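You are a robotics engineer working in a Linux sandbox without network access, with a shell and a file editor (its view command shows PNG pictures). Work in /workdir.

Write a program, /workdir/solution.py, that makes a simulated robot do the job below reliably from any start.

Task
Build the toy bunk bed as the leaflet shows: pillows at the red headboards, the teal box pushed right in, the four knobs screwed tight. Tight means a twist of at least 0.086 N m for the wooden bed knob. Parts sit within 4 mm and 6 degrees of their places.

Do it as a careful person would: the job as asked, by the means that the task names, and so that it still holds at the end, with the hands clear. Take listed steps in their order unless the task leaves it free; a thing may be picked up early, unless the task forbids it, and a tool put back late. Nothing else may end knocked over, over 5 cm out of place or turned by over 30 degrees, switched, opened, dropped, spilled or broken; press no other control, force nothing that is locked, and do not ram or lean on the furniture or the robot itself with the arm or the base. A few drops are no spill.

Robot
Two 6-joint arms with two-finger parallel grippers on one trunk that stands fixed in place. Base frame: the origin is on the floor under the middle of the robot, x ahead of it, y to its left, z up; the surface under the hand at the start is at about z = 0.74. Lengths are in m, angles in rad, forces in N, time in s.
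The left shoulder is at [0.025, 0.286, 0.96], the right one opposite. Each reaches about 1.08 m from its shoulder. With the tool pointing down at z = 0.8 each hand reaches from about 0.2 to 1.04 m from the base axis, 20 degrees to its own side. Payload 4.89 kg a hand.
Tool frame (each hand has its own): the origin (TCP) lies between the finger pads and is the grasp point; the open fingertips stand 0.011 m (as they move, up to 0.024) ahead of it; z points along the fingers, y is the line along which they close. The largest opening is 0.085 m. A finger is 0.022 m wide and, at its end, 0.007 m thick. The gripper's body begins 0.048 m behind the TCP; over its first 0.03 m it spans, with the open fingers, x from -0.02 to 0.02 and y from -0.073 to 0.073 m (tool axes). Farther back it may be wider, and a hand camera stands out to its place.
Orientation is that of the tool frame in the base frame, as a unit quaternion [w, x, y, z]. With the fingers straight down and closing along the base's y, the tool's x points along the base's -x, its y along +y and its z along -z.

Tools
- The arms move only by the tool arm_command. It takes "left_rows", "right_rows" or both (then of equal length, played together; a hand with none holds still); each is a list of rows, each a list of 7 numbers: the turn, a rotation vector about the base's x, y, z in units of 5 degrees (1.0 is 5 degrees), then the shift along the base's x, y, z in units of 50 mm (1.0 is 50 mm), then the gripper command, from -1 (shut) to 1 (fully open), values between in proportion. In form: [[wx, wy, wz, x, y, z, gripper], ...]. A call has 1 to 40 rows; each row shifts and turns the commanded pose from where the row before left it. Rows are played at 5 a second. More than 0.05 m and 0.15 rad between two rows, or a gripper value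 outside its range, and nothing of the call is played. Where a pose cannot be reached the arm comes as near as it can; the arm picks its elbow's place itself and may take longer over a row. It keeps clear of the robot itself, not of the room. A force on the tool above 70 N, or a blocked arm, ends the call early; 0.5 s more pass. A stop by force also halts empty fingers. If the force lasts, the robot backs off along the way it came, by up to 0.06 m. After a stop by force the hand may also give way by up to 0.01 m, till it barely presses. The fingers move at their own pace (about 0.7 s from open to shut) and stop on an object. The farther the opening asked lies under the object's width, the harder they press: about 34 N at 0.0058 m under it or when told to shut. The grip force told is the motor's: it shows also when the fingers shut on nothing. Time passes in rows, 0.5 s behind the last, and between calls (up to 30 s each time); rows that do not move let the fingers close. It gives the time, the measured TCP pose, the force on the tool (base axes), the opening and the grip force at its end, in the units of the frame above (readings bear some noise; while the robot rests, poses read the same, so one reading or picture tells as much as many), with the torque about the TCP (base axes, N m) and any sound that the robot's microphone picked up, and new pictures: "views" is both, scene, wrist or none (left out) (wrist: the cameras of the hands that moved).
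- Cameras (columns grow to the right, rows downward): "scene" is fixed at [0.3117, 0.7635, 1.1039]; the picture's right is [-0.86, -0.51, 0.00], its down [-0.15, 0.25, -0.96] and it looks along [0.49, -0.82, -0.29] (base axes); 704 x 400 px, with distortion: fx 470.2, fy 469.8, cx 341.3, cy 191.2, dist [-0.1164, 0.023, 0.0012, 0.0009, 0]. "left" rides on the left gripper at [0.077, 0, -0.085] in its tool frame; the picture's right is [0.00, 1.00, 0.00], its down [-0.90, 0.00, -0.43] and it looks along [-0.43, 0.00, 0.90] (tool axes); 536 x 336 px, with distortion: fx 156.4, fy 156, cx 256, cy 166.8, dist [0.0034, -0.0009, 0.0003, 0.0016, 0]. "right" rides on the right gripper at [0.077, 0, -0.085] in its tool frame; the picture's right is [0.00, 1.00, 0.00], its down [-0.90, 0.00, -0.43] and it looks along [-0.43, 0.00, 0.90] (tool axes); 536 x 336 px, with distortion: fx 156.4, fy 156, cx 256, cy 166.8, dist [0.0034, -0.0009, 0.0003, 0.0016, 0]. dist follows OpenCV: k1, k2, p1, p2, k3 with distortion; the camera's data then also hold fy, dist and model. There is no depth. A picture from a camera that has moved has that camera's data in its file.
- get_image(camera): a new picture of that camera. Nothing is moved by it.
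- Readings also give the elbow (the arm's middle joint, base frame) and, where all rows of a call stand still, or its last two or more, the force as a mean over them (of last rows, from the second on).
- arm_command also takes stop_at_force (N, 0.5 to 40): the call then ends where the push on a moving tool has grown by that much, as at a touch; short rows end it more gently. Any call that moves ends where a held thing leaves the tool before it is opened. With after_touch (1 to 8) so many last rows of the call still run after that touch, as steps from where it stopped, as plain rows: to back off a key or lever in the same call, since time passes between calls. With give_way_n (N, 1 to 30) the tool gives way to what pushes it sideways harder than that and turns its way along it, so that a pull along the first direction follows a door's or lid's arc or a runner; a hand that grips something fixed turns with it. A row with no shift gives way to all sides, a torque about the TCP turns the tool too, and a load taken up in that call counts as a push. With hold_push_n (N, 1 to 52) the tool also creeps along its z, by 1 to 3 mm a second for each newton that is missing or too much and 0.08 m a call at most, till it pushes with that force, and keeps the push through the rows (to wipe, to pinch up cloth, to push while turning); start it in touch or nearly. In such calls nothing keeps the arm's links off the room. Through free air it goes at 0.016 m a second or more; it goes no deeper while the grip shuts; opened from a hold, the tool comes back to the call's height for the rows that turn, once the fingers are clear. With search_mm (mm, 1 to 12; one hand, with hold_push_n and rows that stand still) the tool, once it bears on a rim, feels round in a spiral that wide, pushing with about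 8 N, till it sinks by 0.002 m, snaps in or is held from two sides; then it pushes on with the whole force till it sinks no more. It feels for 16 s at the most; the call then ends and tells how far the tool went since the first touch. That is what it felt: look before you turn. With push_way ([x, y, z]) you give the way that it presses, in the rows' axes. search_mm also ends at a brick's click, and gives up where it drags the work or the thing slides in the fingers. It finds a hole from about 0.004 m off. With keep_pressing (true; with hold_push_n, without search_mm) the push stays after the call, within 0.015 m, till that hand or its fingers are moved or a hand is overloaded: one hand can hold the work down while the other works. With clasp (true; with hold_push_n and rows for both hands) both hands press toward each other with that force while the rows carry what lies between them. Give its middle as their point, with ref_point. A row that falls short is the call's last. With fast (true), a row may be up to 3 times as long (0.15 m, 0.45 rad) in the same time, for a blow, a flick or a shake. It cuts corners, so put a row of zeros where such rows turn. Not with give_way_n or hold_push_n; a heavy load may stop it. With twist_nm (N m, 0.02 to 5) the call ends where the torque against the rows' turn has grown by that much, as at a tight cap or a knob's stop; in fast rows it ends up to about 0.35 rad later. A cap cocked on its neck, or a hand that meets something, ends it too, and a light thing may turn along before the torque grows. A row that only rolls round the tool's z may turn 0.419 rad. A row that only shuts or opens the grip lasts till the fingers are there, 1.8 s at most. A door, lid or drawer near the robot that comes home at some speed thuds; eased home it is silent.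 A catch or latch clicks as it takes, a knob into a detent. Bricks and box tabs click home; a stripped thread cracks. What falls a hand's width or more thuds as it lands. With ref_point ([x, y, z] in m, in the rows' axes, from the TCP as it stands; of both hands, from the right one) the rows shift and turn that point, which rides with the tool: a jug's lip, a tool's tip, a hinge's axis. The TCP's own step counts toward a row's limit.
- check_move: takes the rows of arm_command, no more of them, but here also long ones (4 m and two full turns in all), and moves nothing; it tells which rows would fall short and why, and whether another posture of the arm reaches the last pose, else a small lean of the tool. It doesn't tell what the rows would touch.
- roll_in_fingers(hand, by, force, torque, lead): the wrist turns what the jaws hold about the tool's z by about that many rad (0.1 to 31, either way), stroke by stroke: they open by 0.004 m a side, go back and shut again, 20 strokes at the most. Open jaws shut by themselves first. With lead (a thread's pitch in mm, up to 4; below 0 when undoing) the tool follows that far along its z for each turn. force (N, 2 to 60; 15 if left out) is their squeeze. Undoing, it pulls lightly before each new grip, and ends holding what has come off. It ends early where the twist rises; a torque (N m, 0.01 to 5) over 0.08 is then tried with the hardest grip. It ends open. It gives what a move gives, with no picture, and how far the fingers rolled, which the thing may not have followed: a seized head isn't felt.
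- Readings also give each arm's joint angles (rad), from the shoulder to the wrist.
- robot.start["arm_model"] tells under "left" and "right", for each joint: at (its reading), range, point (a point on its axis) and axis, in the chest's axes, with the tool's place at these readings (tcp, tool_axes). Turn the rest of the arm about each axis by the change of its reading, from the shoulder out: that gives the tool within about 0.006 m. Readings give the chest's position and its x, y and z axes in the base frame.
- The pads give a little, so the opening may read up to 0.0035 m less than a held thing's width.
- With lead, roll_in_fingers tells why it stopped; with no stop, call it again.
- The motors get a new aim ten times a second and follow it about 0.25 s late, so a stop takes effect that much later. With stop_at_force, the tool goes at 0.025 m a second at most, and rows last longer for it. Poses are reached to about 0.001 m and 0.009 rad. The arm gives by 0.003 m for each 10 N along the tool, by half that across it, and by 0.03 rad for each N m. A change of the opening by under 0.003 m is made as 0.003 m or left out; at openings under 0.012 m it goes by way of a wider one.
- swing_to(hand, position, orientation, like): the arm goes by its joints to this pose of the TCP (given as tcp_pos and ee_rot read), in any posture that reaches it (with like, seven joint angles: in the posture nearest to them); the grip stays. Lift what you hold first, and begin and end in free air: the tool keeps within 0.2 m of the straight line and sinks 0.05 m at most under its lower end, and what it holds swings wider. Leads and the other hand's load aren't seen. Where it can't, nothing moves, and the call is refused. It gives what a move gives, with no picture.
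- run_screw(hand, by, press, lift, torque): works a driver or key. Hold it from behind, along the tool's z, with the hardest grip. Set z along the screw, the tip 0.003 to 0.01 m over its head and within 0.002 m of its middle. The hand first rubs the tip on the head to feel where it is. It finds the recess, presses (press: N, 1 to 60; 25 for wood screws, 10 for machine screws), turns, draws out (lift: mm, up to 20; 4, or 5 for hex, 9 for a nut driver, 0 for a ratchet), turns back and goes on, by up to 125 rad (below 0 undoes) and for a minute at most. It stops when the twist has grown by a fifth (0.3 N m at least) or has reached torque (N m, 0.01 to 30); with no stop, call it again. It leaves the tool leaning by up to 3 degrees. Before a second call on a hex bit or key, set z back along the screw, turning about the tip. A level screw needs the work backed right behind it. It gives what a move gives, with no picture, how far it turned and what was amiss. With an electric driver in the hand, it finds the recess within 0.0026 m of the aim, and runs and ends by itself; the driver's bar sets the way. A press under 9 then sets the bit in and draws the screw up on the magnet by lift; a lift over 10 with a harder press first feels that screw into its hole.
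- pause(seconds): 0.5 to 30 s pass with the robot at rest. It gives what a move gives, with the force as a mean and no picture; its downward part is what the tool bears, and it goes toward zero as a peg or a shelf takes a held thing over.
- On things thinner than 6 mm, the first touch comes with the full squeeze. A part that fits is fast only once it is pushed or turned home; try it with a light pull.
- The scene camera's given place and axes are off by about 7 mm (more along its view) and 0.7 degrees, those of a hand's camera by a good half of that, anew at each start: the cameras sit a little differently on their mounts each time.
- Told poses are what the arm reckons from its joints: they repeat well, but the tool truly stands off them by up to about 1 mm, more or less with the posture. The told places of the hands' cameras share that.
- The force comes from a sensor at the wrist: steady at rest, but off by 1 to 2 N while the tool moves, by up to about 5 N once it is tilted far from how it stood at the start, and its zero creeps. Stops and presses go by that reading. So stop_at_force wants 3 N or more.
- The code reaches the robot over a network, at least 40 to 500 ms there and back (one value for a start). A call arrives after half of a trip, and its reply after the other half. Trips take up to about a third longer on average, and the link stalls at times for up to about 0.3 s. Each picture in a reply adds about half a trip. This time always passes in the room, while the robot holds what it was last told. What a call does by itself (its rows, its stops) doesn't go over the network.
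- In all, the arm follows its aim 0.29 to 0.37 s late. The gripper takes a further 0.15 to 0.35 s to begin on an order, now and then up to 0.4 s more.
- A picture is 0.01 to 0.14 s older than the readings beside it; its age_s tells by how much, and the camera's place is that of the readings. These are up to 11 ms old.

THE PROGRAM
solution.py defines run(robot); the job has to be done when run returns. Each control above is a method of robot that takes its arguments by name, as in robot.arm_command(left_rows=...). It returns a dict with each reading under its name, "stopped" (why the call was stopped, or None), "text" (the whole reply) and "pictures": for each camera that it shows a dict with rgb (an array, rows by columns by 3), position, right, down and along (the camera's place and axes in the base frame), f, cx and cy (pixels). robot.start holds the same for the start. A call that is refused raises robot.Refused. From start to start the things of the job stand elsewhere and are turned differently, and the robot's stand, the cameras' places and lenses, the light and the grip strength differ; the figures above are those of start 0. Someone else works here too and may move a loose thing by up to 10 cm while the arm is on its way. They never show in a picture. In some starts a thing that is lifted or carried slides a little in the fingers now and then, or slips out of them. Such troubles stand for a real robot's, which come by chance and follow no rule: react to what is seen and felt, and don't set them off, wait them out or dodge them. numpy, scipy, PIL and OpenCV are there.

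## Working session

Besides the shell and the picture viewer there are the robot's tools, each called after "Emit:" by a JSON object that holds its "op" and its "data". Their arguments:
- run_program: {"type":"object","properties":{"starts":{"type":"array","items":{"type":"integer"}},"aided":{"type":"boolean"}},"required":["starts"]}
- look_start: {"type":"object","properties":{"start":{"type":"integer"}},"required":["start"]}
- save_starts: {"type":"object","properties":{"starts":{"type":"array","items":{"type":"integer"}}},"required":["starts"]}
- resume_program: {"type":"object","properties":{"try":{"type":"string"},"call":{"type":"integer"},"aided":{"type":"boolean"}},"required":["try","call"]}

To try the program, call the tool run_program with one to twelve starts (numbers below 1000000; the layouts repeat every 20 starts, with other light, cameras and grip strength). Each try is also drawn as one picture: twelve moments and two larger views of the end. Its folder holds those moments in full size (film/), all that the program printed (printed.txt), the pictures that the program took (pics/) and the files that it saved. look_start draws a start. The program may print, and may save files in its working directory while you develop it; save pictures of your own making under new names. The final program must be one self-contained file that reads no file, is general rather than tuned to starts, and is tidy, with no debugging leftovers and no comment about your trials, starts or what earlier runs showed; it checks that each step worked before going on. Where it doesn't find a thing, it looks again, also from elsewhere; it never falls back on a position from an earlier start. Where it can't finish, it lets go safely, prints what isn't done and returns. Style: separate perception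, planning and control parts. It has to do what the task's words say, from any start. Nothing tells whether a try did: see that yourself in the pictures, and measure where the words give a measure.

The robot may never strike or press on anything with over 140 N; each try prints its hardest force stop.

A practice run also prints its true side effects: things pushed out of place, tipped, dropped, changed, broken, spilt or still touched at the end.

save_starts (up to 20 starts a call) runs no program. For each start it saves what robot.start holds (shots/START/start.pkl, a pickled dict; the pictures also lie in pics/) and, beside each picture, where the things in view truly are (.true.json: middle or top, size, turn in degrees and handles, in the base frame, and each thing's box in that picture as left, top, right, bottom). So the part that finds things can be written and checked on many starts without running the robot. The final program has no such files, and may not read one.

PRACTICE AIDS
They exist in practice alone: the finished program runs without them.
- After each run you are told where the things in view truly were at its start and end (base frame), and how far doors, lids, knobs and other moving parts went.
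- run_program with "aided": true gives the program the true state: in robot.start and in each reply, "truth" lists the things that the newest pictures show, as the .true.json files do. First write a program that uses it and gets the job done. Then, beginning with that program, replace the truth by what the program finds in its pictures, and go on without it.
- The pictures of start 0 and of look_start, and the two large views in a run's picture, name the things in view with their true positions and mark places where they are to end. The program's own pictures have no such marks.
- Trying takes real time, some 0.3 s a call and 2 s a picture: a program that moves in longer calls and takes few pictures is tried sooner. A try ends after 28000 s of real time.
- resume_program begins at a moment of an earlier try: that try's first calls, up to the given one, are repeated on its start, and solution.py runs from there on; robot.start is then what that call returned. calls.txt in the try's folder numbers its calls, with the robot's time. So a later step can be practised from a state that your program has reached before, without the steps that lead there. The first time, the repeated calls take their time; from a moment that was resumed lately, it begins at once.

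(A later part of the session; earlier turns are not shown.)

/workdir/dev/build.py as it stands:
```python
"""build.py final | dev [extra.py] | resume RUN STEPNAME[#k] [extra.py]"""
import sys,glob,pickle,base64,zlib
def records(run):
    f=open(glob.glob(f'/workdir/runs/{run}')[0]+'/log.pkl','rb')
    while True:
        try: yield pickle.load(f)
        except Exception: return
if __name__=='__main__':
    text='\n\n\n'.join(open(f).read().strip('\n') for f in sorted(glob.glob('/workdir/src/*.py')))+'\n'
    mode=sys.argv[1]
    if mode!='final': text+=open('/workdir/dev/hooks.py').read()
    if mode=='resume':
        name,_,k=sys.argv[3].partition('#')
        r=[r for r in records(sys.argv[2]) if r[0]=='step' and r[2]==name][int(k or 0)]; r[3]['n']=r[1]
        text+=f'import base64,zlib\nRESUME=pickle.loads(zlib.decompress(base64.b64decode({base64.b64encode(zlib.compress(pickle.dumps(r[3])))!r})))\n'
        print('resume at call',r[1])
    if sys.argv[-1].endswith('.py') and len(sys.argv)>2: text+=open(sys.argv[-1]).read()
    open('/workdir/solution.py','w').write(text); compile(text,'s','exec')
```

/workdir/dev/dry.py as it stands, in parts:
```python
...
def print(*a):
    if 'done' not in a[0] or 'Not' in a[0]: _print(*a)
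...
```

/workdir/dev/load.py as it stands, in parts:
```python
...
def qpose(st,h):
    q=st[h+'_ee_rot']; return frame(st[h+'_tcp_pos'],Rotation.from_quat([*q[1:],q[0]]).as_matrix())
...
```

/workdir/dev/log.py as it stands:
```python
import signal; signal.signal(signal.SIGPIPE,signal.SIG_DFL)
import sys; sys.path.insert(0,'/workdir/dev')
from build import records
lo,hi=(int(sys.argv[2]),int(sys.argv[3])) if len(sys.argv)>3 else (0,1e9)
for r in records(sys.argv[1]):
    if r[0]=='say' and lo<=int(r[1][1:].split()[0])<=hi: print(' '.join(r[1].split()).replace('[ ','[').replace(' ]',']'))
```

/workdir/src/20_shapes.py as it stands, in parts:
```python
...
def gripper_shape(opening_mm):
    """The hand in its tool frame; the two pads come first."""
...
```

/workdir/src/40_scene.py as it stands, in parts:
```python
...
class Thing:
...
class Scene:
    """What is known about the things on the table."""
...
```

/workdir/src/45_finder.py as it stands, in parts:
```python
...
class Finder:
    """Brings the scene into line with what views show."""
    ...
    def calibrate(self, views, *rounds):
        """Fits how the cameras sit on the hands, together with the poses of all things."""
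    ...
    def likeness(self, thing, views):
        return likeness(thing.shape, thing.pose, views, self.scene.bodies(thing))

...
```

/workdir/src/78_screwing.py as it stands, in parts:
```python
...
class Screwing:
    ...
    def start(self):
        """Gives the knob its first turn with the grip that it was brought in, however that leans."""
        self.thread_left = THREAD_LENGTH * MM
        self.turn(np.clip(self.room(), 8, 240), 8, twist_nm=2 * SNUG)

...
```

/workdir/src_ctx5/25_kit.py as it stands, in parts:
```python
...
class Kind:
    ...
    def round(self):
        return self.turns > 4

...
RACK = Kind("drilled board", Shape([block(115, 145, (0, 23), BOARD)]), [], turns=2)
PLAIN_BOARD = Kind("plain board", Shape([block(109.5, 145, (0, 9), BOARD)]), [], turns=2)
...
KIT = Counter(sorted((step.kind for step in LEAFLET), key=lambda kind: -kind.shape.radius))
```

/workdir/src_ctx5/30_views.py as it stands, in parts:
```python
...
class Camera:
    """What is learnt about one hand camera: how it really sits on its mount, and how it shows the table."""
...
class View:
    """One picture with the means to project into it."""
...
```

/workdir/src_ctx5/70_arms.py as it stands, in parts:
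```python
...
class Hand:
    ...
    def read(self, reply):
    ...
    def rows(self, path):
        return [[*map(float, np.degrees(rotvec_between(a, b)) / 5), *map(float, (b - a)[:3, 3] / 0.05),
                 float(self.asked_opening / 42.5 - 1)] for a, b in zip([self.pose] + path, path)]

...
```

View /workdir/runs/027_start127/film.png

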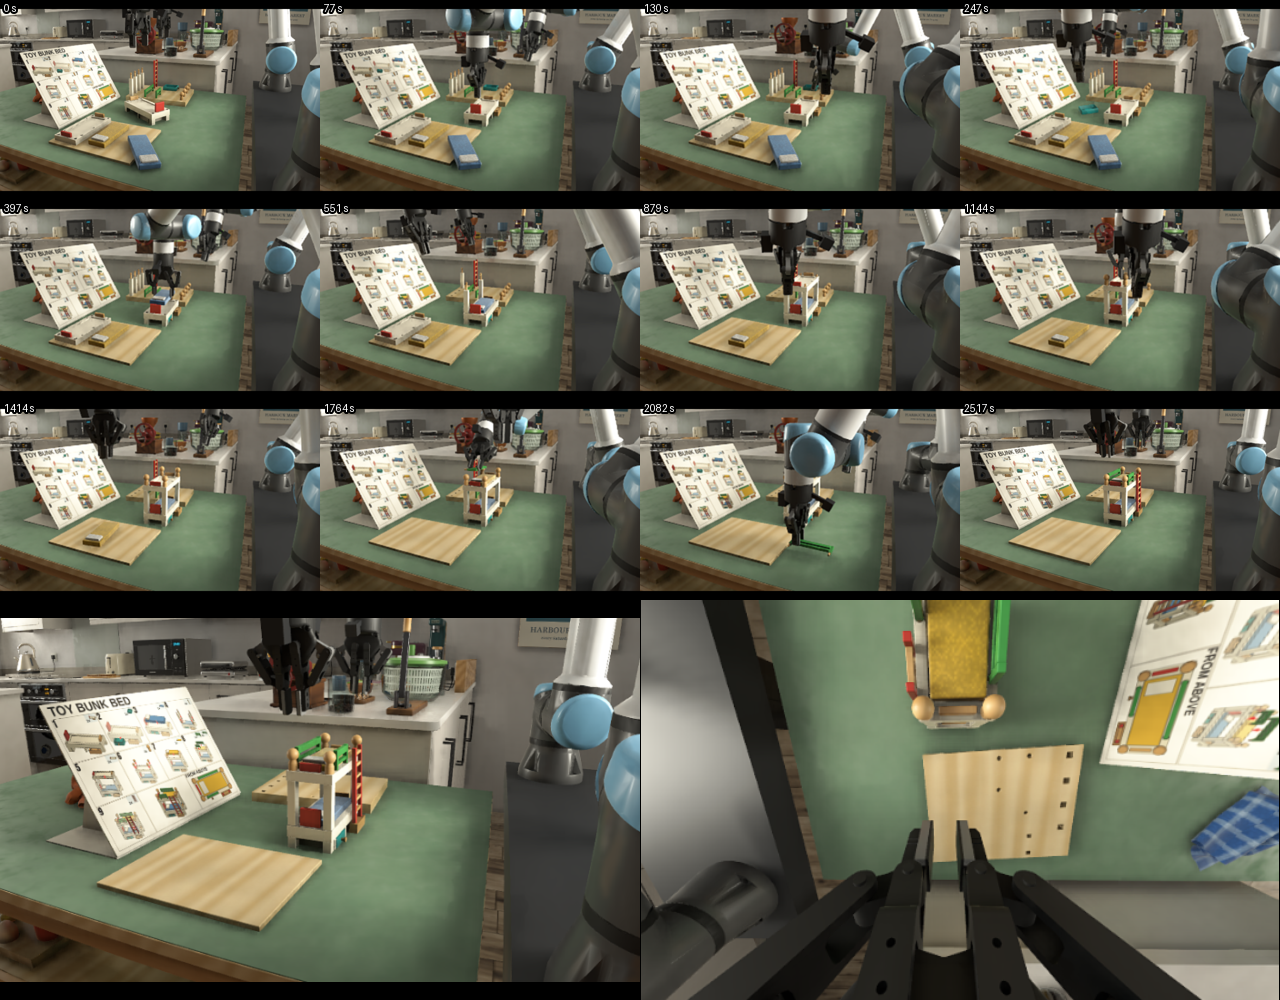

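```bash
cd /workdir && python3 dev/build.py final && for r in runs/027_*; do python3 dev/log.py $(basename $r) > $r/log.txt; done; grep -c DROP runs/027*/log.txt; for s in 124 127; do grep -v " > " runs/027_start$s/log.txt | sed -n '/STEP long rail/,/STEP short rail/p' | grep -v "strayed\|board\|ladder\|short rail\|lower bunk" | cut -c1-160; echo; done
```

```text
runs/027_start124/log.txt:8
runs/027_start125/log.txt:4
runs/027_start126/log.txt:4
runs/027_start127/log.txt:7
runs/027_start128/log.txt:4
runs/027_start129/log.txt:6
runs/027_start130/log.txt:5
runs/027_start131/log.txt:4
[754 1858s] STEP long rail
[754 1858s] PICK long rail right at [9.2 -2.4 0.1 -102.9] to [32. -0.4 -0.2 56.1] tool [-0. -0. 57.5] open 22
[759 1874s] locate long rail True like 0.83 moved [1.1 0.4] tilt 2.5 err [2.4 0.6 2.4] yaw 0.2 truetilt 0 0.0s
[761 1878s] locate long rail True like 0.79 moved [0.7 0.3] tilt 2.6 err [2.5 0. 2.6] yaw 0.1 truetilt 0 0.0s
[764 1884s] DROP long rail 22 32
[766 1892s] TROUBLE the long rail slipped out of the fingers
[783 1919s] suspect long rail like 0.65 tilt 90 [566. 41.3 744.] err [1. -0.7 -0.] yaw 0.0 truetilt 90 18.3s
[783 1919s] locate long rail True like 0.64 moved [0.2 0.2] tilt 89.9 err [1. -0.8 0.2] yaw 0.0 truetilt 90 0.1s
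[783 1919s] STEP long rail
[793 1977s] locate long rail True like 0.67 moved [27.4 0.4] tilt 90.0 err [1.4 -0.4 0.] yaw 0.4 truetilt 90 1.7s
[804 2019s] locate long rail True like 0.69 moved [40.1 0.3] tilt 90.0 err [1.3 -0.7 0.] yaw 0.2 truetilt 90 2.0s
[812 2051s] locate long rail True like 0.72 moved [41. 0.1] tilt 90.0 err [1.3 0.1 0.] yaw 0.1 truetilt 90 1.9s
[823 2090s] locate long rail True like 0.74 moved [12.9 0.1] tilt 90.0 err [1.4 -0.4 0.] yaw 0.2 truetilt 90 1.8s
[823 2090s] PICK long rail left at [-36.1 17.6 24.7 -52.9] to [-0.2 -0.3 -60. -89.6] tool [-49. -24.1 33.3] open 35.5
[828 2109s] locate long rail True like 0.76 moved [1.2 0.2] tilt 89.9 err [0.7 -1.4 0.2] yaw 0.4 truetilt 90 0.0s
[830 2113s] locate long rail True like 0.75 moved [0.9 1.3] tilt 91.2 err [1.1 -2. 0.8] yaw 0.4 truetilt 90 0.0s
[838 2132s] follow_load long rail True like 0.68 moved [1.9 0.4] tilt 89.9 err [1.2 -0. -0.8] yaw 0.2 truetilt 90 0.1s
[844 2142s] locate long rail True like 0.38 moved [13.6 62.7] tilt 90.0 err [-8.1 12.2 0.] yaw -84.7 truetilt 90 1.1s
[844 2142s] PICK long rail left at [-33.1 5.8 44.7 -81.9] to [-9.7 -8.1 -44.2 -79.] tool [-16.6 -0. 52.5] open 22
[849 2157s] locate long rail True like 0.60 moved [17.1 68.3] tilt 90.0 err [0.3 -1.7 0.] yaw 32.6 truetilt 90 0.8s
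[850 2160s] TROUBLE the long rail could not be taken
[866 2189s] suspect long rail like 0.68 tilt 90 [736.7 49.4 799.8] err [1.7 -0.6 -0.2] yaw -4.5 truetilt 90 19.9s
[866 2189s] locate long rail True like 0.68 moved [0.2 0.1] tilt 90.0 err [1.7 -0.6 0.] yaw -4.0 truetilt 90 0.1s
[866 2189s] STEP long rail
[866 2189s] PICK long rail right at [31.8 -24.2 -18.3 -34.6] to [9.5 -19.3 58.3 -111.9] tool [-18.2 0. 49.] open 22
[872 2235s] locate long rail True like 0.77 moved [0.2 1.6] tilt 90.1 err [1.7 -0.8 0.1] yaw 4.2 truetilt 90 0.0s
[874 2239s] locate long rail True like 0.81 moved [0.8 0.5] tilt 90.5 err [0.9 -0.7 0.2] yaw 52.1 truetilt 90 0.0s
[881 2254s] follow_load long rail True like 0.55 moved [2.4 0.2] tilt 0.5 err [1.3 0.8 0.9] yaw 0.1 truetilt 1 2.5s
[884 2260s] follow_load long rail True like 0.57 moved [0.8 0.3] tilt 0.5 err [1.6 -0.7 0.6] yaw 0.3 truetilt 1 0.2s
[892 2272s] follow_load long rail True like 0.59 moved [0.9 0.7] tilt 0.9 err [0.9 -0.7 -0.2] yaw 0.0 truetilt 1 0.2s
[896 2279s] align long rail None like 0.82 moved [0.4 0.5] tilt 0.4 err [1.2 -0.6 0.7] yaw 0.3 truetilt 0 0.1s

[714 1636s] STEP long rail
[714 1636s] PICK long rail right at [8.2 -1.9 0.1 -94.6] to [28.8 0.4 0.4 62.3] tool [0. -0. 57.5] open 22
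[719 1650s] locate long rail True like 0.83 moved [1.2 0.4] tilt 1.9 err [-0.2 1.4 1.7] yaw -0.1 truetilt 0 0.0s
[721 1654s] locate long rail True like 0.83 moved [0.8 0.4] tilt 2.2 err [0.5 1. 1.9] yaw -0.3 truetilt 0 0.0s
[724 1659s] DROP long rail 27 31
[727 1669s] TROUBLE the long rail slipped out of the fingers
[744 1693s] suspect long rail like 0.62 tilt 16 [512.4 -3.6 899.9] err [-19.6 2.4 -5.1] yaw 0.3 truetilt 90 21.7s
[744 1693s] locate long rail True like 0.33 moved [0.2 0.1] tilt 15.9 err [-19.6 2.5 -5.2] yaw 0.4 truetilt 90 0.1s
[744 1693s] STEP long rail
[744 1693s] PICK long rail left at [-27.8 14.7 -6.2 -60.4] to [-29.2 0.3 -0.1 -59.6] tool [0. 0. 57.5] open 22
[748 1736s] locate long rail True like 0.66 moved [19.5 105.8] tilt 90.0 err [-0.7 -2. -4.] yaw 0.4 truetilt 90 1.6s
[749 1739s] PICK long rail right at [15.4 -12.7 43.5 -108.1] to [57.4 -44.3 -8.8 -8.9] tool [27.2 -22.6 33.3] open 39.5
[754 1755s] locate long rail True like 0.82 moved [3. 1.3] tilt 88.8 err [0.1 0.8 -4.] yaw -0.1 truetilt 90 0.1s
[756 1759s] locate long rail True like 0.72 moved [0.6 0.9] tilt 89.0 err [0.5 0.7 -3.6] yaw -0.1 truetilt 90 0.1s
[762 1772s] follow_load long rail True like 0.54 moved [2.5 2.8] tilt 89.6 err [-1. 1.6 -0.6] yaw 6.2 truetilt 90 1.5s
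[768 1783s] locate long rail True like 0.52 moved [1.1 1.1] tilt 90.2 err [-1.6 1.9 0.1] yaw -24.3 truetilt 90 1.0s
[768 1783s] PICK long rail left at [-15.1 26.9 14.5 -27.4] to [-7. -13.6 -59. -73.9] tool [-18.2 -0. 49.] open 22
[774 1799s] locate long rail True like 0.49 moved [68.5 104.2] tilt 0.0 err [1.5 -17.4 13.5] yaw -1.7 truetilt 89 0.8s
[775 1802s] PICK long rail left at [2.5 -0. -0. 9.9] to [-29.2 0.3 -0.1 -59.6] tool [-0. 0. 57.5] open 22
[778 1808s] locate long rail True like 0.36 moved [2.4 1.1] tilt 0.1 err [2.2 -15.2 13.5] yaw -2.8 truetilt 89 0.7s
[780 1813s] locate long rail True like 0.51 moved [2.1 2.1] tilt 0.3 err [2.1 -13.1 13.5] yaw -0.7 truetilt 89 0.8s
[782 1816s] TROUBLE the fingers didn't close on the long rail
[799 1842s] suspect long rail like 0.59 tilt 90 [426.9 320.4 752.] err [-0.1 1.4 2.] yaw -1.0 truetilt 89 18.8s
[799 1842s] locate long rail True like 0.48 moved [1.2 1.] tilt 89.9 err [-0.2 1.3 3.2] yaw -0.9 truetilt 89 0.1s
[799 1842s] STEP long rail
[799 1842s] PICK long rail left at [7.4 43.9 -4. 4.] to [-32.8 -11.9 43.7 73.] tool [-52.9 -20.8 33.3] open 39.5
[803 1884s] locate long rail True like 0.59 moved [0.9 0.4] tilt 90.2 err [-1. 1.6 3.4] yaw -0.6 truetilt 89 0.0s
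[805 1888s] locate long rail True like 0.48 moved [0.5 0.5] tilt 90.7 err [-1.3 1.4 3.7] yaw -0.6 truetilt 89 0.8s
[812 1905s] follow_load long rail True like 0.52 moved [3.7 4.9] tilt 89.7 err [-1. 0.9 -0.1] yaw 10.9 truetilt 89 1.6s
[818 1916s] locate long rail True like 0.55 moved [98.6 90.] tilt 90.0 err [-0.7 1.8 0.] yaw -0.5 truetilt 90 1.0s
[818 1916s] PICK long rail left at [6.7 -0. 0. 34.8] to [-20.7 0. -0. -69.3] tool [40. -21.9 33.3] open 39.5
[822 1932s] locate long rail True like 0.58 moved [1. 0.2] tilt 90.0 err [0.1 1.1 0.2] yaw -0.4 truetilt 90 0.0s
[824 1936s] locate long rail True like 0.51 moved [0.6 1.1] tilt 89.2 err [-0.3 1.3 0.6] yaw -0.6 truetilt 90 0.8s
[831 1950s] follow_load long rail True like 0.49 moved [2.9 1.2] tilt 90.3 err [1.8 -0.1 -1.1] yaw -0.1 truetilt 91 1.7s
[837 1961s] locate long rail True like 0.54 moved [1.7 0.7] tilt 90.3 err [0.5 0.6 0.4] yaw 0.4 truetilt 90 1.0s
[837 1961s] PICK long rail right at [6.8 -7.7 44.8 -100.4] to [38.7 -32. 33.5 41.4] tool [-52.7 -22.5 33.3] open 39.5
[842 1978s] locate long rail True like 0.69 moved [1. 0.5] tilt 90.0 err [-0.5 0.5 0.4] yaw 0.4 truetilt 90 0.0s
[844 1982s] locate long rail True like 0.65 moved [1. 0.5] tilt 90.4 err [0.2 -0.2 0.6] yaw 0.5 truetilt 90 0.0s
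[851 1998s] follow_load long rail True like 0.68 moved [2.3 1.1] tilt 90.6 err [-1.4 1. -0.] yaw -10.5 truetilt 90 0.1s
[857 2007s] locate long rail True like 0.53 moved [87.5 90.] tilt 90.0 err [-1.9 0.8 0.] yaw -0.2 truetilt 90 1.0s
[857 2007s] PICK long rail left at [5.6 -0. 0. -94.8] to [-5.4 0. 0. 50.4] tool [-40. -21.9 33.3] open 39.5
[862 2026s] locate long rail True like 0.54 moved [2. 0.5] tilt 90.2 err [-0. 1.1 0.5] yaw -0.4 truetilt 90 0.8s
[864 2031s] locate long rail True like 0.57 moved [25.3 90.2] tilt 0.0 err [15.9 6.2 19.5] yaw -0.5 truetilt 90 0.9s
[865 2036s] PICK long rail left at [-0.6 0. 0. -88.9] to [-29.2 0.5 -0.1 -59.6] tool [0. 0. 57.5] open 22
[869 2044s] locate long rail True like 0.54 moved [25.8 90.] tilt 90.0 err [0.6 -1. 0.] yaw -0.5 truetilt 90 0.9s
[870 2046s] PICK long rail left at [5.2 -0. 0. 85.2] to [-4. -0. -0. 4.] tool [-40. -21.9 33.3] open 39.5
[874 2066s] locate long rail True like 0.48 moved [2.3 1.1] tilt 89.6 err [-1.1 0.4 0.6] yaw 0.3 truetilt 90 0.8s
[876 2070s] locate long rail True like 0.53 moved [1.7 1.7] tilt 89.4 err [-1.4 0.6 2.3] yaw -0.3 truetilt 90 0.0s
[883 2082s] follow_load long rail True like 0.64 moved [4. 1.8] tilt 90.3 err [0.4 1.5 -1.2] yaw -0.4 truetilt 91 0.2s
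[889 2090s] locate long rail True like 0.64 moved [0.9 0.5] tilt 90.5 err [0.2 2.1 0.3] yaw 0.1 truetilt 90 0.1s
[889 2090s] TROUBLE the long rail could not be taken
[905 2114s] suspect long rail like 0.57 tilt 90 [378.8 269.3 744.5] err [-0.2 1.3 0.5] yaw 0.2 truetilt 90 18.8s
[912 2153s] locate long rail True like 0.55 moved [0.8 1.3] tilt 91.2 err [0.6 1.2 0.6] yaw 0.1 truetilt 90 0.1s
[912 2153s] STEP long rail
[912 2153s] PICK long rail left at [-3.1 44.8 -1.4 3.2] to [-29.8 26.5 37.8 129.1] tool [-52.8 -22.5 33.1] open 39.5
[916 2193s] locate long rail True like 0.64 moved [1.1 0.8] tilt 91.5 err [0. 1.4 1.5] yaw 0.2 truetilt 90 0.0s
[918 2197s] locate long rail True like 0.67 moved [1.2 1.3] tilt 92.6 err [0.3 2. 2.6] yaw 0.3 truetilt 90 0.0s
[925 2214s] follow_load long rail True like 0.62 moved [1.8 0.9] tilt 89.7 err [-0. -0.8 1.] yaw -14.8 truetilt 89 0.1s
[931 2222s] locate long rail True like 0.69 moved [2.1 3.9] tilt 89.8 err [-0.7 1.3 0.1] yaw -25.4 truetilt 90 0.1s
[931 2222s] PICK long rail left at [-3.2 44.8 0.8 -0.2] to [-11.5 -11.8 -43.5 -72.2] tool [-16.6 0. 52.5] open 22
[936 2237s] locate long rail True like 0.55 moved [1.2 0.8] tilt 90.2 err [-0.7 2.5 0.1] yaw 14.5 truetilt 90 0.7s
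[938 2242s] locate long rail True like 0.53 moved [0.9 1.1] tilt 89.5 err [0.1 2.1 0.1] yaw -52.5 truetilt 90 0.8s
[945 2256s] follow_load long rail True like 0.49 moved [0.3 0.7] tilt 1.2 err [0.9 -0.5 0.1] yaw -0.2 truetilt 1 2.3s
[948 2263s] follow_load long rail True like 0.52 moved [0.6 0.4] tilt 0.9 err [0.6 -1.1 -0.5] yaw -0.7 truetilt 1 2.3s
[952 2270s] follow_load long rail True like 0.63 moved [0.2 0.2] tilt 0.5 err [0.7 -0.7 -0.9] yaw -0.3 truetilt 0 0.2s
[956 2277s] align long rail None like 0.61 moved [1.2 0.8] tilt 1.2 err [0.6 0.3 0.5] yaw 0.0 truetilt 0 0.1s
```

Emit:
{"op": "save_starts", "data": {"starts": [200,201,202,203,204,205,206,207,208,209,210,211,212,213,214,215,216,217,218,219]}}

```text
shots/200: start.pkl, pics/000_scene.true.json, pics/000_right.true.json, pics/000_left.true.json
shots/201: start.pkl, pics/000_scene.true.json, pics/000_right.true.json, pics/000_left.true.json
shots/202: start.pkl, pics/000_scene.true.json, pics/000_right.true.json, pics/000_left.true.json
shots/203: start.pkl, pics/000_scene.true.json, pics/000_right.true.json, pics/000_left.true.json
shots/204: start.pkl, pics/000_scene.true.json, pics/000_right.true.json, pics/000_left.true.json
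shots/205: start.pkl, pics/000_scene.true.json, pics/000_right.true.json, pics/000_left.true.json
shots/206: start.pkl, pics/000_scene.true.json, pics/000_right.true.json, pics/000_left.true.json
shots/207: start.pkl, pics/000_scene.true.json, pics/000_right.true.json, pics/000_left.true.json
shots/208: start.pkl, pics/000_scene.true.json, pics/000_right.true.json, pics/000_left.true.json
shots/209: start.pkl, pics/000_scene.true.json, pics/000_right.true.json, pics/000_left.true.json
shots/210: start.pkl, pics/000_scene.true.json, pics/000_right.true.json, pics/000_left.true.json
shots/211: start.pkl, pics/000_scene.true.json, pics/000_right.true.json, pics/000_left.true.json
shots/212: start.pkl, pics/000_scene.true.json, pics/000_right.true.json, pics/000_left.true.json
shots/213: start.pkl, pics/000_scene.true.json, pics/000_right.true.json, pics/000_left.true.json
shots/214: start.pkl, pics/000_scene.true.json, pics/000_right.true.json, pics/000_left.true.json
shots/215: start.pkl, pics/000_scene.true.json, pics/000_right.true.json, pics/000_left.true.json
shots/216: start.pkl, pics/000_scene.true.json, pics/000_right.true.json, pics/000_left.true.json
shots/217: start.pkl, pics/000_scene.true.json, pics/000_right.true.json, pics/000_left.true.json
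shots/218: start.pkl, pics/000_scene.true.json, pics/000_right.true.json, pics/000_left.true.json
shots/219: start.pkl, pics/000_scene.true.json, pics/000_right.true.json, pics/000_left.true.json
```

```bash
cd /workdir && ls shots | wc -l; ls shots/200 shots/200/pics; python3 -c "
import json,glob
d=json.load(open(glob.glob('/workdir/shots/200/pics/*left.true.json')[0])); print(type(d), (d if isinstance(d,list) else list(d.items()))[0])" | cut -c1-600
```

```text
40
shots/200:
pics
start.pkl

shots/200/pics:
000_left.json
000_left.png
000_left.true.json
000_right.json
000_right.png
000_right.true.json
000_scene.json
000_scene.png
000_scene.true.json
<class 'dict'> ('time_s', 0.0)
```

Emit:
{"op": "save_starts", "data": {"starts": [220,221,222,223,224,225,226,227,228,229,230,231,232,233,234,235,236,237,238,239]}}

```text
shots/220: start.pkl, pics/000_scene.true.json, pics/000_right.true.json, pics/000_left.true.json
shots/221: start.pkl, pics/000_scene.true.json, pics/000_right.true.json, pics/000_left.true.json
shots/222: start.pkl, pics/000_scene.true.json, pics/000_right.true.json, pics/000_left.true.json
shots/223: start.pkl, pics/000_scene.true.json, pics/000_right.true.json, pics/000_left.true.json
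shots/224: start.pkl, pics/000_scene.true.json, pics/000_right.true.json, pics/000_left.true.json
shots/225: start.pkl, pics/000_scene.true.json, pics/000_right.true.json, pics/000_left.true.json
shots/226: start.pkl, pics/000_scene.true.json, pics/000_right.true.json, pics/000_left.true.json
shots/227: start.pkl, pics/000_scene.true.json, pics/000_right.true.json, pics/000_left.true.json
shots/228: start.pkl, pics/000_scene.true.json, pics/000_right.true.json, pics/000_left.true.json
shots/229: start.pkl, pics/000_scene.true.json, pics/000_right.true.json, pics/000_left.true.json
shots/230: start.pkl, pics/000_scene.true.json, pics/000_right.true.json, pics/000_left.true.json
shots/231: start.pkl, pics/000_scene.true.json, pics/000_right.true.json, pics/000_left.true.json
shots/232: start.pkl, pics/000_scene.true.json, pics/000_right.true.json, pics/000_left.true.json
shots/233: start.pkl, pics/000_scene.true.json, pics/000_right.true.json, pics/000_left.true.json
shots/234: start.pkl, pics/000_scene.true.json, pics/000_right.true.json, pics/000_left.true.json
shots/235: start.pkl, pics/000_scene.true.json, pics/000_right.true.json, pics/000_left.true.json
shots/236: start.pkl, pics/000_scene.true.json, pics/000_right.true.json, pics/000_left.true.json
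shots/237: start.pkl, pics/000_scene.true.json, pics/000_right.true.json, pics/000_left.true.json
shots/238: start.pkl, pics/000_scene.true.json, pics/000_right.true.json, pics/000_left.true.json
shots/239: start.pkl, pics/000_scene.true.json, pics/000_right.true.json, pics/000_left.true.json
```

Emit:
{"op": "save_starts", "data": {"starts": [240,241,242,243,244,245,246,247,248,249,250,251,252,253,254,255,256,257,258,259]}}

```text
shots/240: start.pkl, pics/000_scene.true.json, pics/000_right.true.json, pics/000_left.true.json
shots/241: start.pkl, pics/000_scene.true.json, pics/000_right.true.json, pics/000_left.true.json
shots/242: start.pkl, pics/000_scene.true.json, pics/000_right.true.json, pics/000_left.true.json
shots/243: start.pkl, pics/000_scene.true.json, pics/000_right.true.json, pics/000_left.true.json
shots/244: start.pkl, pics/000_scene.true.json, pics/000_right.true.json, pics/000_left.true.json
shots/245: start.pkl, pics/000_scene.true.json, pics/000_right.true.json, pics/000_left.true.json
shots/246: start.pkl, pics/000_scene.true.json, pics/000_right.true.json, pics/000_left.true.json
shots/247: start.pkl, pics/000_scene.true.json, pics/000_right.true.json, pics/000_left.true.json
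shots/248: start.pkl, pics/000_scene.true.json, pics/000_right.true.json, pics/000_left.true.json
shots/249: start.pkl, pics/000_scene.true.json, pics/000_right.true.json, pics/000_left.true.json
shots/250: start.pkl, pics/000_scene.true.json, pics/000_right.true.json, pics/000_left.true.json
shots/251: start.pkl, pics/000_scene.true.json, pics/000_right.true.json, pics/000_left.true.json
shots/252: start.pkl, pics/000_scene.true.json, pics/000_right.true.json, pics/000_left.true.json
shots/253: start.pkl, pics/000_scene.true.json, pics/000_right.true.json, pics/000_left.true.json
shots/254: start.pkl, pics/000_scene.true.json, pics/000_right.true.json, pics/000_left.true.json
shots/255: start.pkl, pics/000_scene.true.json, pics/000_right.true.json, pics/000_left.true.json
shots/256: start.pkl, pics/000_scene.true.json, pics/000_right.true.json, pics/000_left.true.json
shots/257: start.pkl, pics/000_scene.true.json, pics/000_right.true.json, pics/000_left.true.json
shots/258: start.pkl, pics/000_scene.true.json, pics/000_right.true.json, pics/000_left.true.json
shots/259: start.pkl, pics/000_scene.true.json, pics/000_right.true.json, pics/000_left.true.json
```

Emit:
{"op": "save_starts", "data": {"starts": [260,261,262,263,264,265,266,267,268,269,270,271,272,273,274,275,276,277,278,279]}}

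```text
shots/260: start.pkl, pics/000_scene.true.json, pics/000_right.true.json, pics/000_left.true.json
shots/261: start.pkl, pics/000_scene.true.json, pics/000_right.true.json, pics/000_left.true.json
shots/262: start.pkl, pics/000_scene.true.json, pics/000_right.true.json, pics/000_left.true.json
shots/263: start.pkl, pics/000_scene.true.json, pics/000_right.true.json, pics/000_left.true.json
shots/264: start.pkl, pics/000_scene.true.json, pics/000_right.true.json, pics/000_left.true.json
shots/265: start.pkl, pics/000_scene.true.json, pics/000_right.true.json, pics/000_left.true.json
shots/266: start.pkl, pics/000_scene.true.json, pics/000_right.true.json, pics/000_left.true.json
shots/267: start.pkl, pics/000_scene.true.json, pics/000_right.true.json, pics/000_left.true.json
shots/268: start.pkl, pics/000_scene.true.json, pics/000_right.true.json, pics/000_left.true.json
shots/269: start.pkl, pics/000_scene.true.json, pics/000_right.true.json, pics/000_left.true.json
shots/270: start.pkl, pics/000_scene.true.json, pics/000_right.true.json, pics/000_left.true.json
shots/271: start.pkl, pics/000_scene.true.json, pics/000_right.true.json, pics/000_left.true.json
shots/272: start.pkl, pics/000_scene.true.json, pics/000_right.true.json, pics/000_left.true.json
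shots/273: start.pkl, pics/000_scene.true.json, pics/000_right.true.json, pics/000_left.true.json
shots/274: start.pkl, pics/000_scene.true.json, pics/000_right.true.json, pics/000_left.true.json
shots/275: start.pkl, pics/000_scene.true.json, pics/000_right.true.json, pics/000_left.true.json
shots/276: start.pkl, pics/000_scene.true.json, pics/000_right.true.json, pics/000_left.true.json
shots/277: start.pkl, pics/000_scene.true.json, pics/000_right.true.json, pics/000_left.true.json
shots/278: start.pkl, pics/000_scene.true.json, pics/000_right.true.json, pics/000_left.true.json
shots/279: start.pkl, pics/000_scene.true.json, pics/000_right.true.json, pics/000_left.true.json
```

Emit:
{"op": "save_starts", "data": {"starts": [280,281,282,283,284,285,286,287,288,289,290,291,292,293,294,295,296,297,298,299]}}

```text
shots/280: start.pkl, pics/000_scene.true.json, pics/000_right.true.json, pics/000_left.true.json
shots/281: start.pkl, pics/000_scene.true.json, pics/000_right.true.json, pics/000_left.true.json
shots/282: start.pkl, pics/000_scene.true.json, pics/000_right.true.json, pics/000_left.true.json
shots/283: start.pkl, pics/000_scene.true.json, pics/000_right.true.json, pics/000_left.true.json
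shots/284: start.pkl, pics/000_scene.true.json, pics/000_right.true.json, pics/000_left.true.json
shots/285: start.pkl, pics/000_scene.true.json, pics/000_right.true.json, pics/000_left.true.json
shots/286: start.pkl, pics/000_scene.true.json, pics/000_right.true.json, pics/000_left.true.json
shots/287: start.pkl, pics/000_scene.true.json, pics/000_right.true.json, pics/000_left.true.json
shots/288: start.pkl, pics/000_scene.true.json, pics/000_right.true.json, pics/000_left.true.json
shots/289: start.pkl, pics/000_scene.true.json, pics/000_right.true.json, pics/000_left.true.json
shots/290: start.pkl, pics/000_scene.true.json, pics/000_right.true.json, pics/000_left.true.json
shots/291: start.pkl, pics/000_scene.true.json, pics/000_right.true.json, pics/000_left.true.json
shots/292: start.pkl, pics/000_scene.true.json, pics/000_right.true.json, pics/000_left.true.json
shots/293: start.pkl, pics/000_scene.true.json, pics/000_right.true.json, pics/000_left.true.json
shots/294: start.pkl, pics/000_scene.true.json, pics/000_right.true.json, pics/000_left.true.json
shots/295: start.pkl, pics/000_scene.true.json, pics/000_right.true.json, pics/000_left.true.json
shots/296: start.pkl, pics/000_scene.true.json, pics/000_right.true.json, pics/000_left.true.json
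shots/297: start.pkl, pics/000_scene.true.json, pics/000_right.true.json, pics/000_left.true.json
shots/298: start.pkl, pics/000_scene.true.json, pics/000_right.true.json, pics/000_left.true.json
shots/299: start.pkl, pics/000_scene.true.json, pics/000_right.true.json, pics/000_left.true.json
```

```bash
cd /workdir && cat > dev/light.py <<'EOF'
"""how well the start pictures show the kit at its known poses (layout n%20 from scene20-39)"""
exec(open('/workdir/dev/load.py').read())
KINDS={k.name:k for k in [*KIT,RACK,PLAIN_BOARD]}; out={}
for n in map(int,sys.argv[2:]):
    st=pickle.load(open(f'/workdir/shots/{n}/start.pkl','rb')); sc=Scene(); f=Finder(sc)
    sc.things+=[Thing(KINDS[k],p) for k,p in pickle.load(open(f'/workdir/dev/scene{20+n%20}.pkl','rb'))[0]]
    bl=[(gripper_shape(85),qpose(st,h)) for h in('left','right')]
    V=[View(st['pictures'][h],Camera(),bl) for h in('left','right')]
    f.calibrate(V,(6,4,3),(3,2,1.5))
    out[n]=(np.array([[f.likeness(t,[v]) for t in sc.things] for v in V]),[v.table_colour for v in V],[t.kind.name for t in sc.things])
pickle.dump(out,open(sys.argv[1],'wb'))
EOF
echo ok
```

```text
ok
```

```bash
cd /workdir && export OMP_NUM_THREADS=1 && (python3 dev/light.py /tmp/l1.pkl $(seq 0 19) $(seq 200 239) & python3 dev/light.py /tmp/l2.pkl $(seq 240 299); wait) && cat > dev/light2.py <<'EOF'
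import pickle,numpy as np
np.set_printoptions(precision=2,suppress=True,linewidth=200)
D={**pickle.load(open('/tmp/l1.pkl','rb')),**pickle.load(open('/tmp/l2.pkl','rb'))}; rows=[]
for n,(L,T,names) in D.items():
    med=np.median([D[m][0] for m in D if m%20==n%20],0)
    for c in (0,1):
        ok=med[c]>0.25; by={}
        for k,a,b,o in zip(names,L[c],med[c],ok):
            if o: by.setdefault(k,[]).append(a/b)
        if by: rows.append((L[c][ok].sum()/med[c][ok].sum(),n,'lr'[c],T[c],{k:round(float(np.mean(v)),2) for k,v in by.items() if np.mean(v)<0.72}))
rows.sort(key=lambda r:r[0]); print(np.percentile([r[0] for r in rows],[0,2,10,50,90,100]))
for r in rows[:12]+[r for r in rows[12:] if r[4] and min(r[4].values())<0.55]: print(round(r[0],2),*r[1:])
T=np.array([r[3] for r in rows]); print(T.min(0),T.max(0),(T[:,::2]/T[:,1:2]).min(0),(T[:,::2]/T[:,1:2]).max(0))
EOF
python3 dev/light2.py
```

```text
[0.37 0.67 0.84 0.98 1.07 1.15]
0.37 214 r [105. 132. 115.] {'plain board': 0.08, 'lower bunk': 0.32, 'upper bunk': 0.14, 'ladder': 0.45, 'yellow mattress': 0.19, 'post': 0.48, 'long rail': 0.27, 'teal box': 0.5, 'short rail': 0.19, 'knob': 0.38}
0.46 17 r [124. 151. 118.] {'plain board': 0.28, 'lower bunk': 0.25, 'upper bunk': 0.31, 'ladder': 0.61, 'blue mattress': 0.22, 'yellow mattress': 0.12, 'post': 0.2, 'long rail': 0.3, 'short rail': 0.24}
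0.54 203 r [ 98. 121.  98.] {'drilled board': 0.7, 'plain board': 0.41, 'lower bunk': 0.42, 'upper bunk': 0.25, 'blue mattress': 0.44, 'yellow mattress': 0.39, 'long rail': 0.31, 'short rail': 0.17, 'knob': 0.6}
0.65 225 l [109. 128. 105.] {'drilled board': 0.69, 'ladder': 0.0, 'blue mattress': 0.64, 'teal box': 0.0, 'knob': 0.0}
0.66 227 l [124. 145. 117.] {'drilled board': 0.59, 'ladder': 0.44, 'post': 0.6, 'long rail': 0.68, 'teal box': 0.52, 'short rail': 0.67, 'knob': 0.42}
0.67 269 r [114. 142. 119.] {'lower bunk': 0.41, 'upper bunk': 0.55, 'blue mattress': 0.22, 'yellow mattress': 0.65, 'long rail': 0.67, 'teal box': 0.49, 'short rail': 0.71, 'knob': 0.65}
0.68 239 r [116. 142. 112.] {'plain board': 0.26, 'blue mattress': 0.69, 'yellow mattress': 0.51, 'post': 0.18}
0.69 231 r [ 93. 113.  88.] {'ladder': 0.55, 'blue mattress': 0.0, 'yellow mattress': 0.53, 'post': 0.0}
0.71 222 l [108. 130. 111.] {'ladder': 0.0, 'blue mattress': 0.62, 'teal box': 0.0, 'knob': 0.0}
0.75 6 l [138.  167.  143.5] {'plain board': 0.66, 'lower bunk': 0.71, 'post': 0.21}
0.78 209 l [114. 141. 120.] {'lower bunk': 0.56, 'upper bunk': 0.7, 'post': 0.48}
0.78 227 r [116. 138. 113.] {'post': 0.3}
0.81 241 l [ 98. 115.  87.] {'ladder': 0.7, 'post': 0.71, 'knob': 0.46}
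0.82 271 l [158. 181. 150.] {'post': 0.0}
0.82 226 r [112. 142. 126.] {'blue mattress': 0.0, 'post': 0.43}
0.82 209 r [110. 135. 114.] {'lower bunk': 0.56, 'upper bunk': 0.3, 'blue mattress': 0.38, 'post': 0.39}
0.82 283 l [140. 156. 121.] {'post': 0.0, 'knob': 0.69}
0.83 259 r [102. 124. 101.] {'plain board': 0.63, 'blue mattress': 0.58, 'post': 0.25}
0.83 6 r [148. 176. 151.] {'upper bunk': 0.54, 'yellow mattress': 0.67, 'post': 0.37}
0.83 224 r [130. 157. 133.] {'long rail': 0.54, 'short rail': 0.52}
0.84 245 r [ 98. 126. 106.] {'ladder': 0.33, 'post': 0.69}
0.84 0 l [138. 167. 144.] {'post': 0.0, 'long rail': 0.0}
0.84 233 r [142. 177. 151.] {'long rail': 0.6, 'teal box': 0.45, 'short rail': 0.57, 'knob': 0.69}
0.84 259 l [128. 159. 135.] {'ladder': 0.65, 'long rail': 0.47, 'teal box': 0.58}
0.84 213 r [124. 148. 119.] {'post': 0.39, 'long rail': 0.7}
0.84 297 l [147. 179. 156.] {'ladder': 0.61, 'post': 0.36}
0.85 205 l [ 98. 124. 103.] {'post': 0.4}
0.85 252 l [124.5 162.  151. ] {'ladder': 0.2, 'post': 0.49}
0.85 254 r [110.5 143.  124. ] {'post': 0.69, 'knob': 0.54}
0.85 233 l [133. 160. 134.] {'drilled board': 0.61, 'ladder': 0.41, 'post': 0.66, 'teal box': 0.37}
0.86 266 l [152. 178. 146.] {'post': 0.25}
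0.86 244 l [150. 181. 161.] {'drilled board': 0.69, 'post': 0.49}
0.86 293 l [145. 160. 121.] {'post': 0.0}
0.86 298 l [148. 174. 147.] {'post': 0.0}
0.87 286 r [126. 162. 139.] {'ladder': 0.31, 'blue mattress': 0.0, 'post': 0.42}
0.88 228 l [109. 119.  90.] {'knob': 0.43}
0.88 223 l [141. 169. 143.] {'ladder': 0.54, 'post': 0.0}
0.88 272 l [123. 152. 129.] {'ladder': 0.19, 'post': 0.43}
0.88 235 r [127. 154. 131.] {'post': 0.4, 'long rail': 0.65}
0.88 264 l [147.  174.  144.5] {'ladder': 0.53}
0.89 282 l [ 84. 106.  88.] {'knob': 0.49}
0.9 10 r [139. 170. 139.] {'plain board': 0.54, 'upper bunk': 0.7, 'blue mattress': 0.25, 'yellow mattress': 0.64}
0.91 260 r [107. 133. 112.] {'short rail': 0.0}
0.91 276 l [111. 134. 113.] {'post': 0.0}
0.91 267 r [ 86. 106.  89.] {'plain board': 0.52, 'teal box': 0.71}
0.91 288 r [111. 135. 114.] {'ladder': 0.26}
0.92 231 l [110. 132. 103.] {'plain board': 0.71, 'ladder': 0.2}
0.92 223 r [133. 156. 128.] {'plain board': 0.47, 'upper bunk': 0.6, 'blue mattress': 0.23}
0.92 11 r [127. 154. 129.] {'blue mattress': 0.22, 'yellow mattress': 0.53, 'post': 0.47}
0.93 14 l [108. 128. 104.] {'post': 0.53}
0.93 273 l [121. 143. 122.] {'post': 0.0}
0.93 17 l [119. 139. 104.] {'knob': 0.51}
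0.93 15 r [103. 116.  91.] {'post': 0.49}
0.93 218 l [126. 149. 125.] {'post': 0.41}
0.93 219 l [132. 157. 134.] {'post': 0.0}
0.94 263 l [120. 142. 117.] {'ladder': 0.5, 'post': 0.0}
0.94 249 r [130. 160. 136.] {'post': 0.39}
0.94 205 r [ 98. 121. 100.] {'blue mattress': 0.0, 'post': 0.45}
0.95 236 r [117. 137. 112.] {'blue mattress': 0.58, 'post': 0.16}
0.95 248 r [ 94. 111.  90.] {'blue mattress': 0.0, 'yellow mattress': 0.0}
0.95 4 r [127. 154. 128.] {'post': 0.39}
0.95 8 r [123. 149. 124.] {'post': 0.45}
0.96 256 r [141. 172. 150.] {'post': 0.53}
0.97 295 r [101. 118.  97.] {'blue mattress': 0.0}
0.97 299 l [152. 179. 151.] {'post': 0.0}
0.97 296 r [143. 171. 139.] {'short rail': 0.42}
0.98 298 r [136. 155. 126.] {'post': 0.52}
0.98 293 r [131. 155. 123.] {'blue mattress': 0.01}
0.98 243 r [149. 170. 129.] {'post': 0.44}
0.98 262 r [108. 132. 109.] {'drilled board': 0.63, 'blue mattress': 0.0, 'yellow mattress': 0.0}
0.98 236 l [149. 168. 135.] {'post': 0.0}
0.98 244 r [137. 168. 148.] {'blue mattress': 0.0, 'post': 0.71}
0.98 217 r [157. 181. 149.] {'blue mattress': 0.0, 'yellow mattress': 0.0}
1.0 297 r [124. 167. 150.] {'ladder': 0.32}
1.0 5 l [113. 132. 108.] {'blue mattress': 0.48}
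1.0 5 r [ 97. 113.  90.] {'blue mattress': 0.0}
1.01 222 r [ 92. 112.  95.] {'blue mattress': 0.0}
1.01 215 r [120. 148. 128.] {'plain board': 0.71, 'blue mattress': 0.34}
1.03 216 l [129. 153. 126.] {'post': 0.0}
1.03 294 r [119. 140. 113.] {'upper bunk': 0.54}
1.04 12 r [ 94. 113.  95.] {'blue mattress': 0.0}
1.04 253 r [136. 163. 132.] {'blue mattress': 0.0}
[73. 85. 66.] [170. 203. 171.] [0.72 0.75] [0.92 0.93]
```

```bash
cd /workdir && python3 - <<'EOF'
import cv2,numpy as np
L=[(214,'right'),(17,'right'),(203,'right'),(227,'left'),(228,'left'),(252,'left')]
ims=[]
for n,c in L:
    m=cv2.imread(f'shots/{n}/pics/000_{c}.png'); cv2.putText(m,f'{n} {c}',(5,18),0,0.6,(0,0,255),2); ims.append(m)
cv2.imwrite('v/light.png',np.vstack([np.hstack(ims[:3]),np.hstack(ims[3:])]))
import json
for n in (14,214,234,254,17,217,3,203):
    d=json.load(open(f'shots/{n}/pics/000_left.true.json')); t=[v for v in d.values() if isinstance(v,list) and v and isinstance(v[0],dict)][0][0]; print(n,str(t)[:150])
EOF
```

```text
14 {'name': 'lower toy bunk', 'centre': [0.576, -0.057, 0.779], 'size': [0.19, 0.103, 0.078], 'yaw': -52.0, 'tilt': 0, 'foot_top_z': [0.74, 0.818], 'box'
214 {'name': 'lower toy bunk', 'centre': [0.576, -0.057, 0.779], 'size': [0.19, 0.103, 0.078], 'yaw': -52.0, 'tilt': 0, 'foot_top_z': [0.74, 0.818], 'box'
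234 {'name': 'lower toy bunk', 'centre': [0.576, -0.057, 0.779], 'size': [0.19, 0.103, 0.078], 'yaw': -52.0, 'tilt': 0, 'foot_top_z': [0.74, 0.818], 'box'
254 {'name': 'lower toy bunk', 'centre': [0.576, -0.057, 0.779], 'size': [0.19, 0.103, 0.078], 'yaw': -52.0, 'tilt': 0, 'foot_top_z': [0.74, 0.818], 'box'
17 {'name': 'lower toy bunk', 'centre': [0.73, 0.057, 0.779], 'size': [0.19, 0.103, 0.078], 'yaw': -173.0, 'tilt': 0, 'foot_top_z': [0.74, 0.818], 'box':
217 {'name': 'lower toy bunk', 'centre': [0.73, 0.057, 0.779], 'size': [0.19, 0.103, 0.078], 'yaw': -173.0, 'tilt': 0, 'foot_top_z': [0.74, 0.818], 'box':
3 {'name': 'lower toy bunk', 'centre': [0.819, 0.048, 0.779], 'size': [0.19, 0.103, 0.078], 'yaw': 119.0, 'tilt': 0, 'foot_top_z': [0.74, 0.818], 'box':
203 {'name': 'lower toy bunk', 'centre': [0.819, 0.048, 0.779], 'size': [0.19, 0.103, 0.078], 'yaw': 119.0, 'tilt': 0, 'foot_top_z': [0.74, 0.818], 'box':
```

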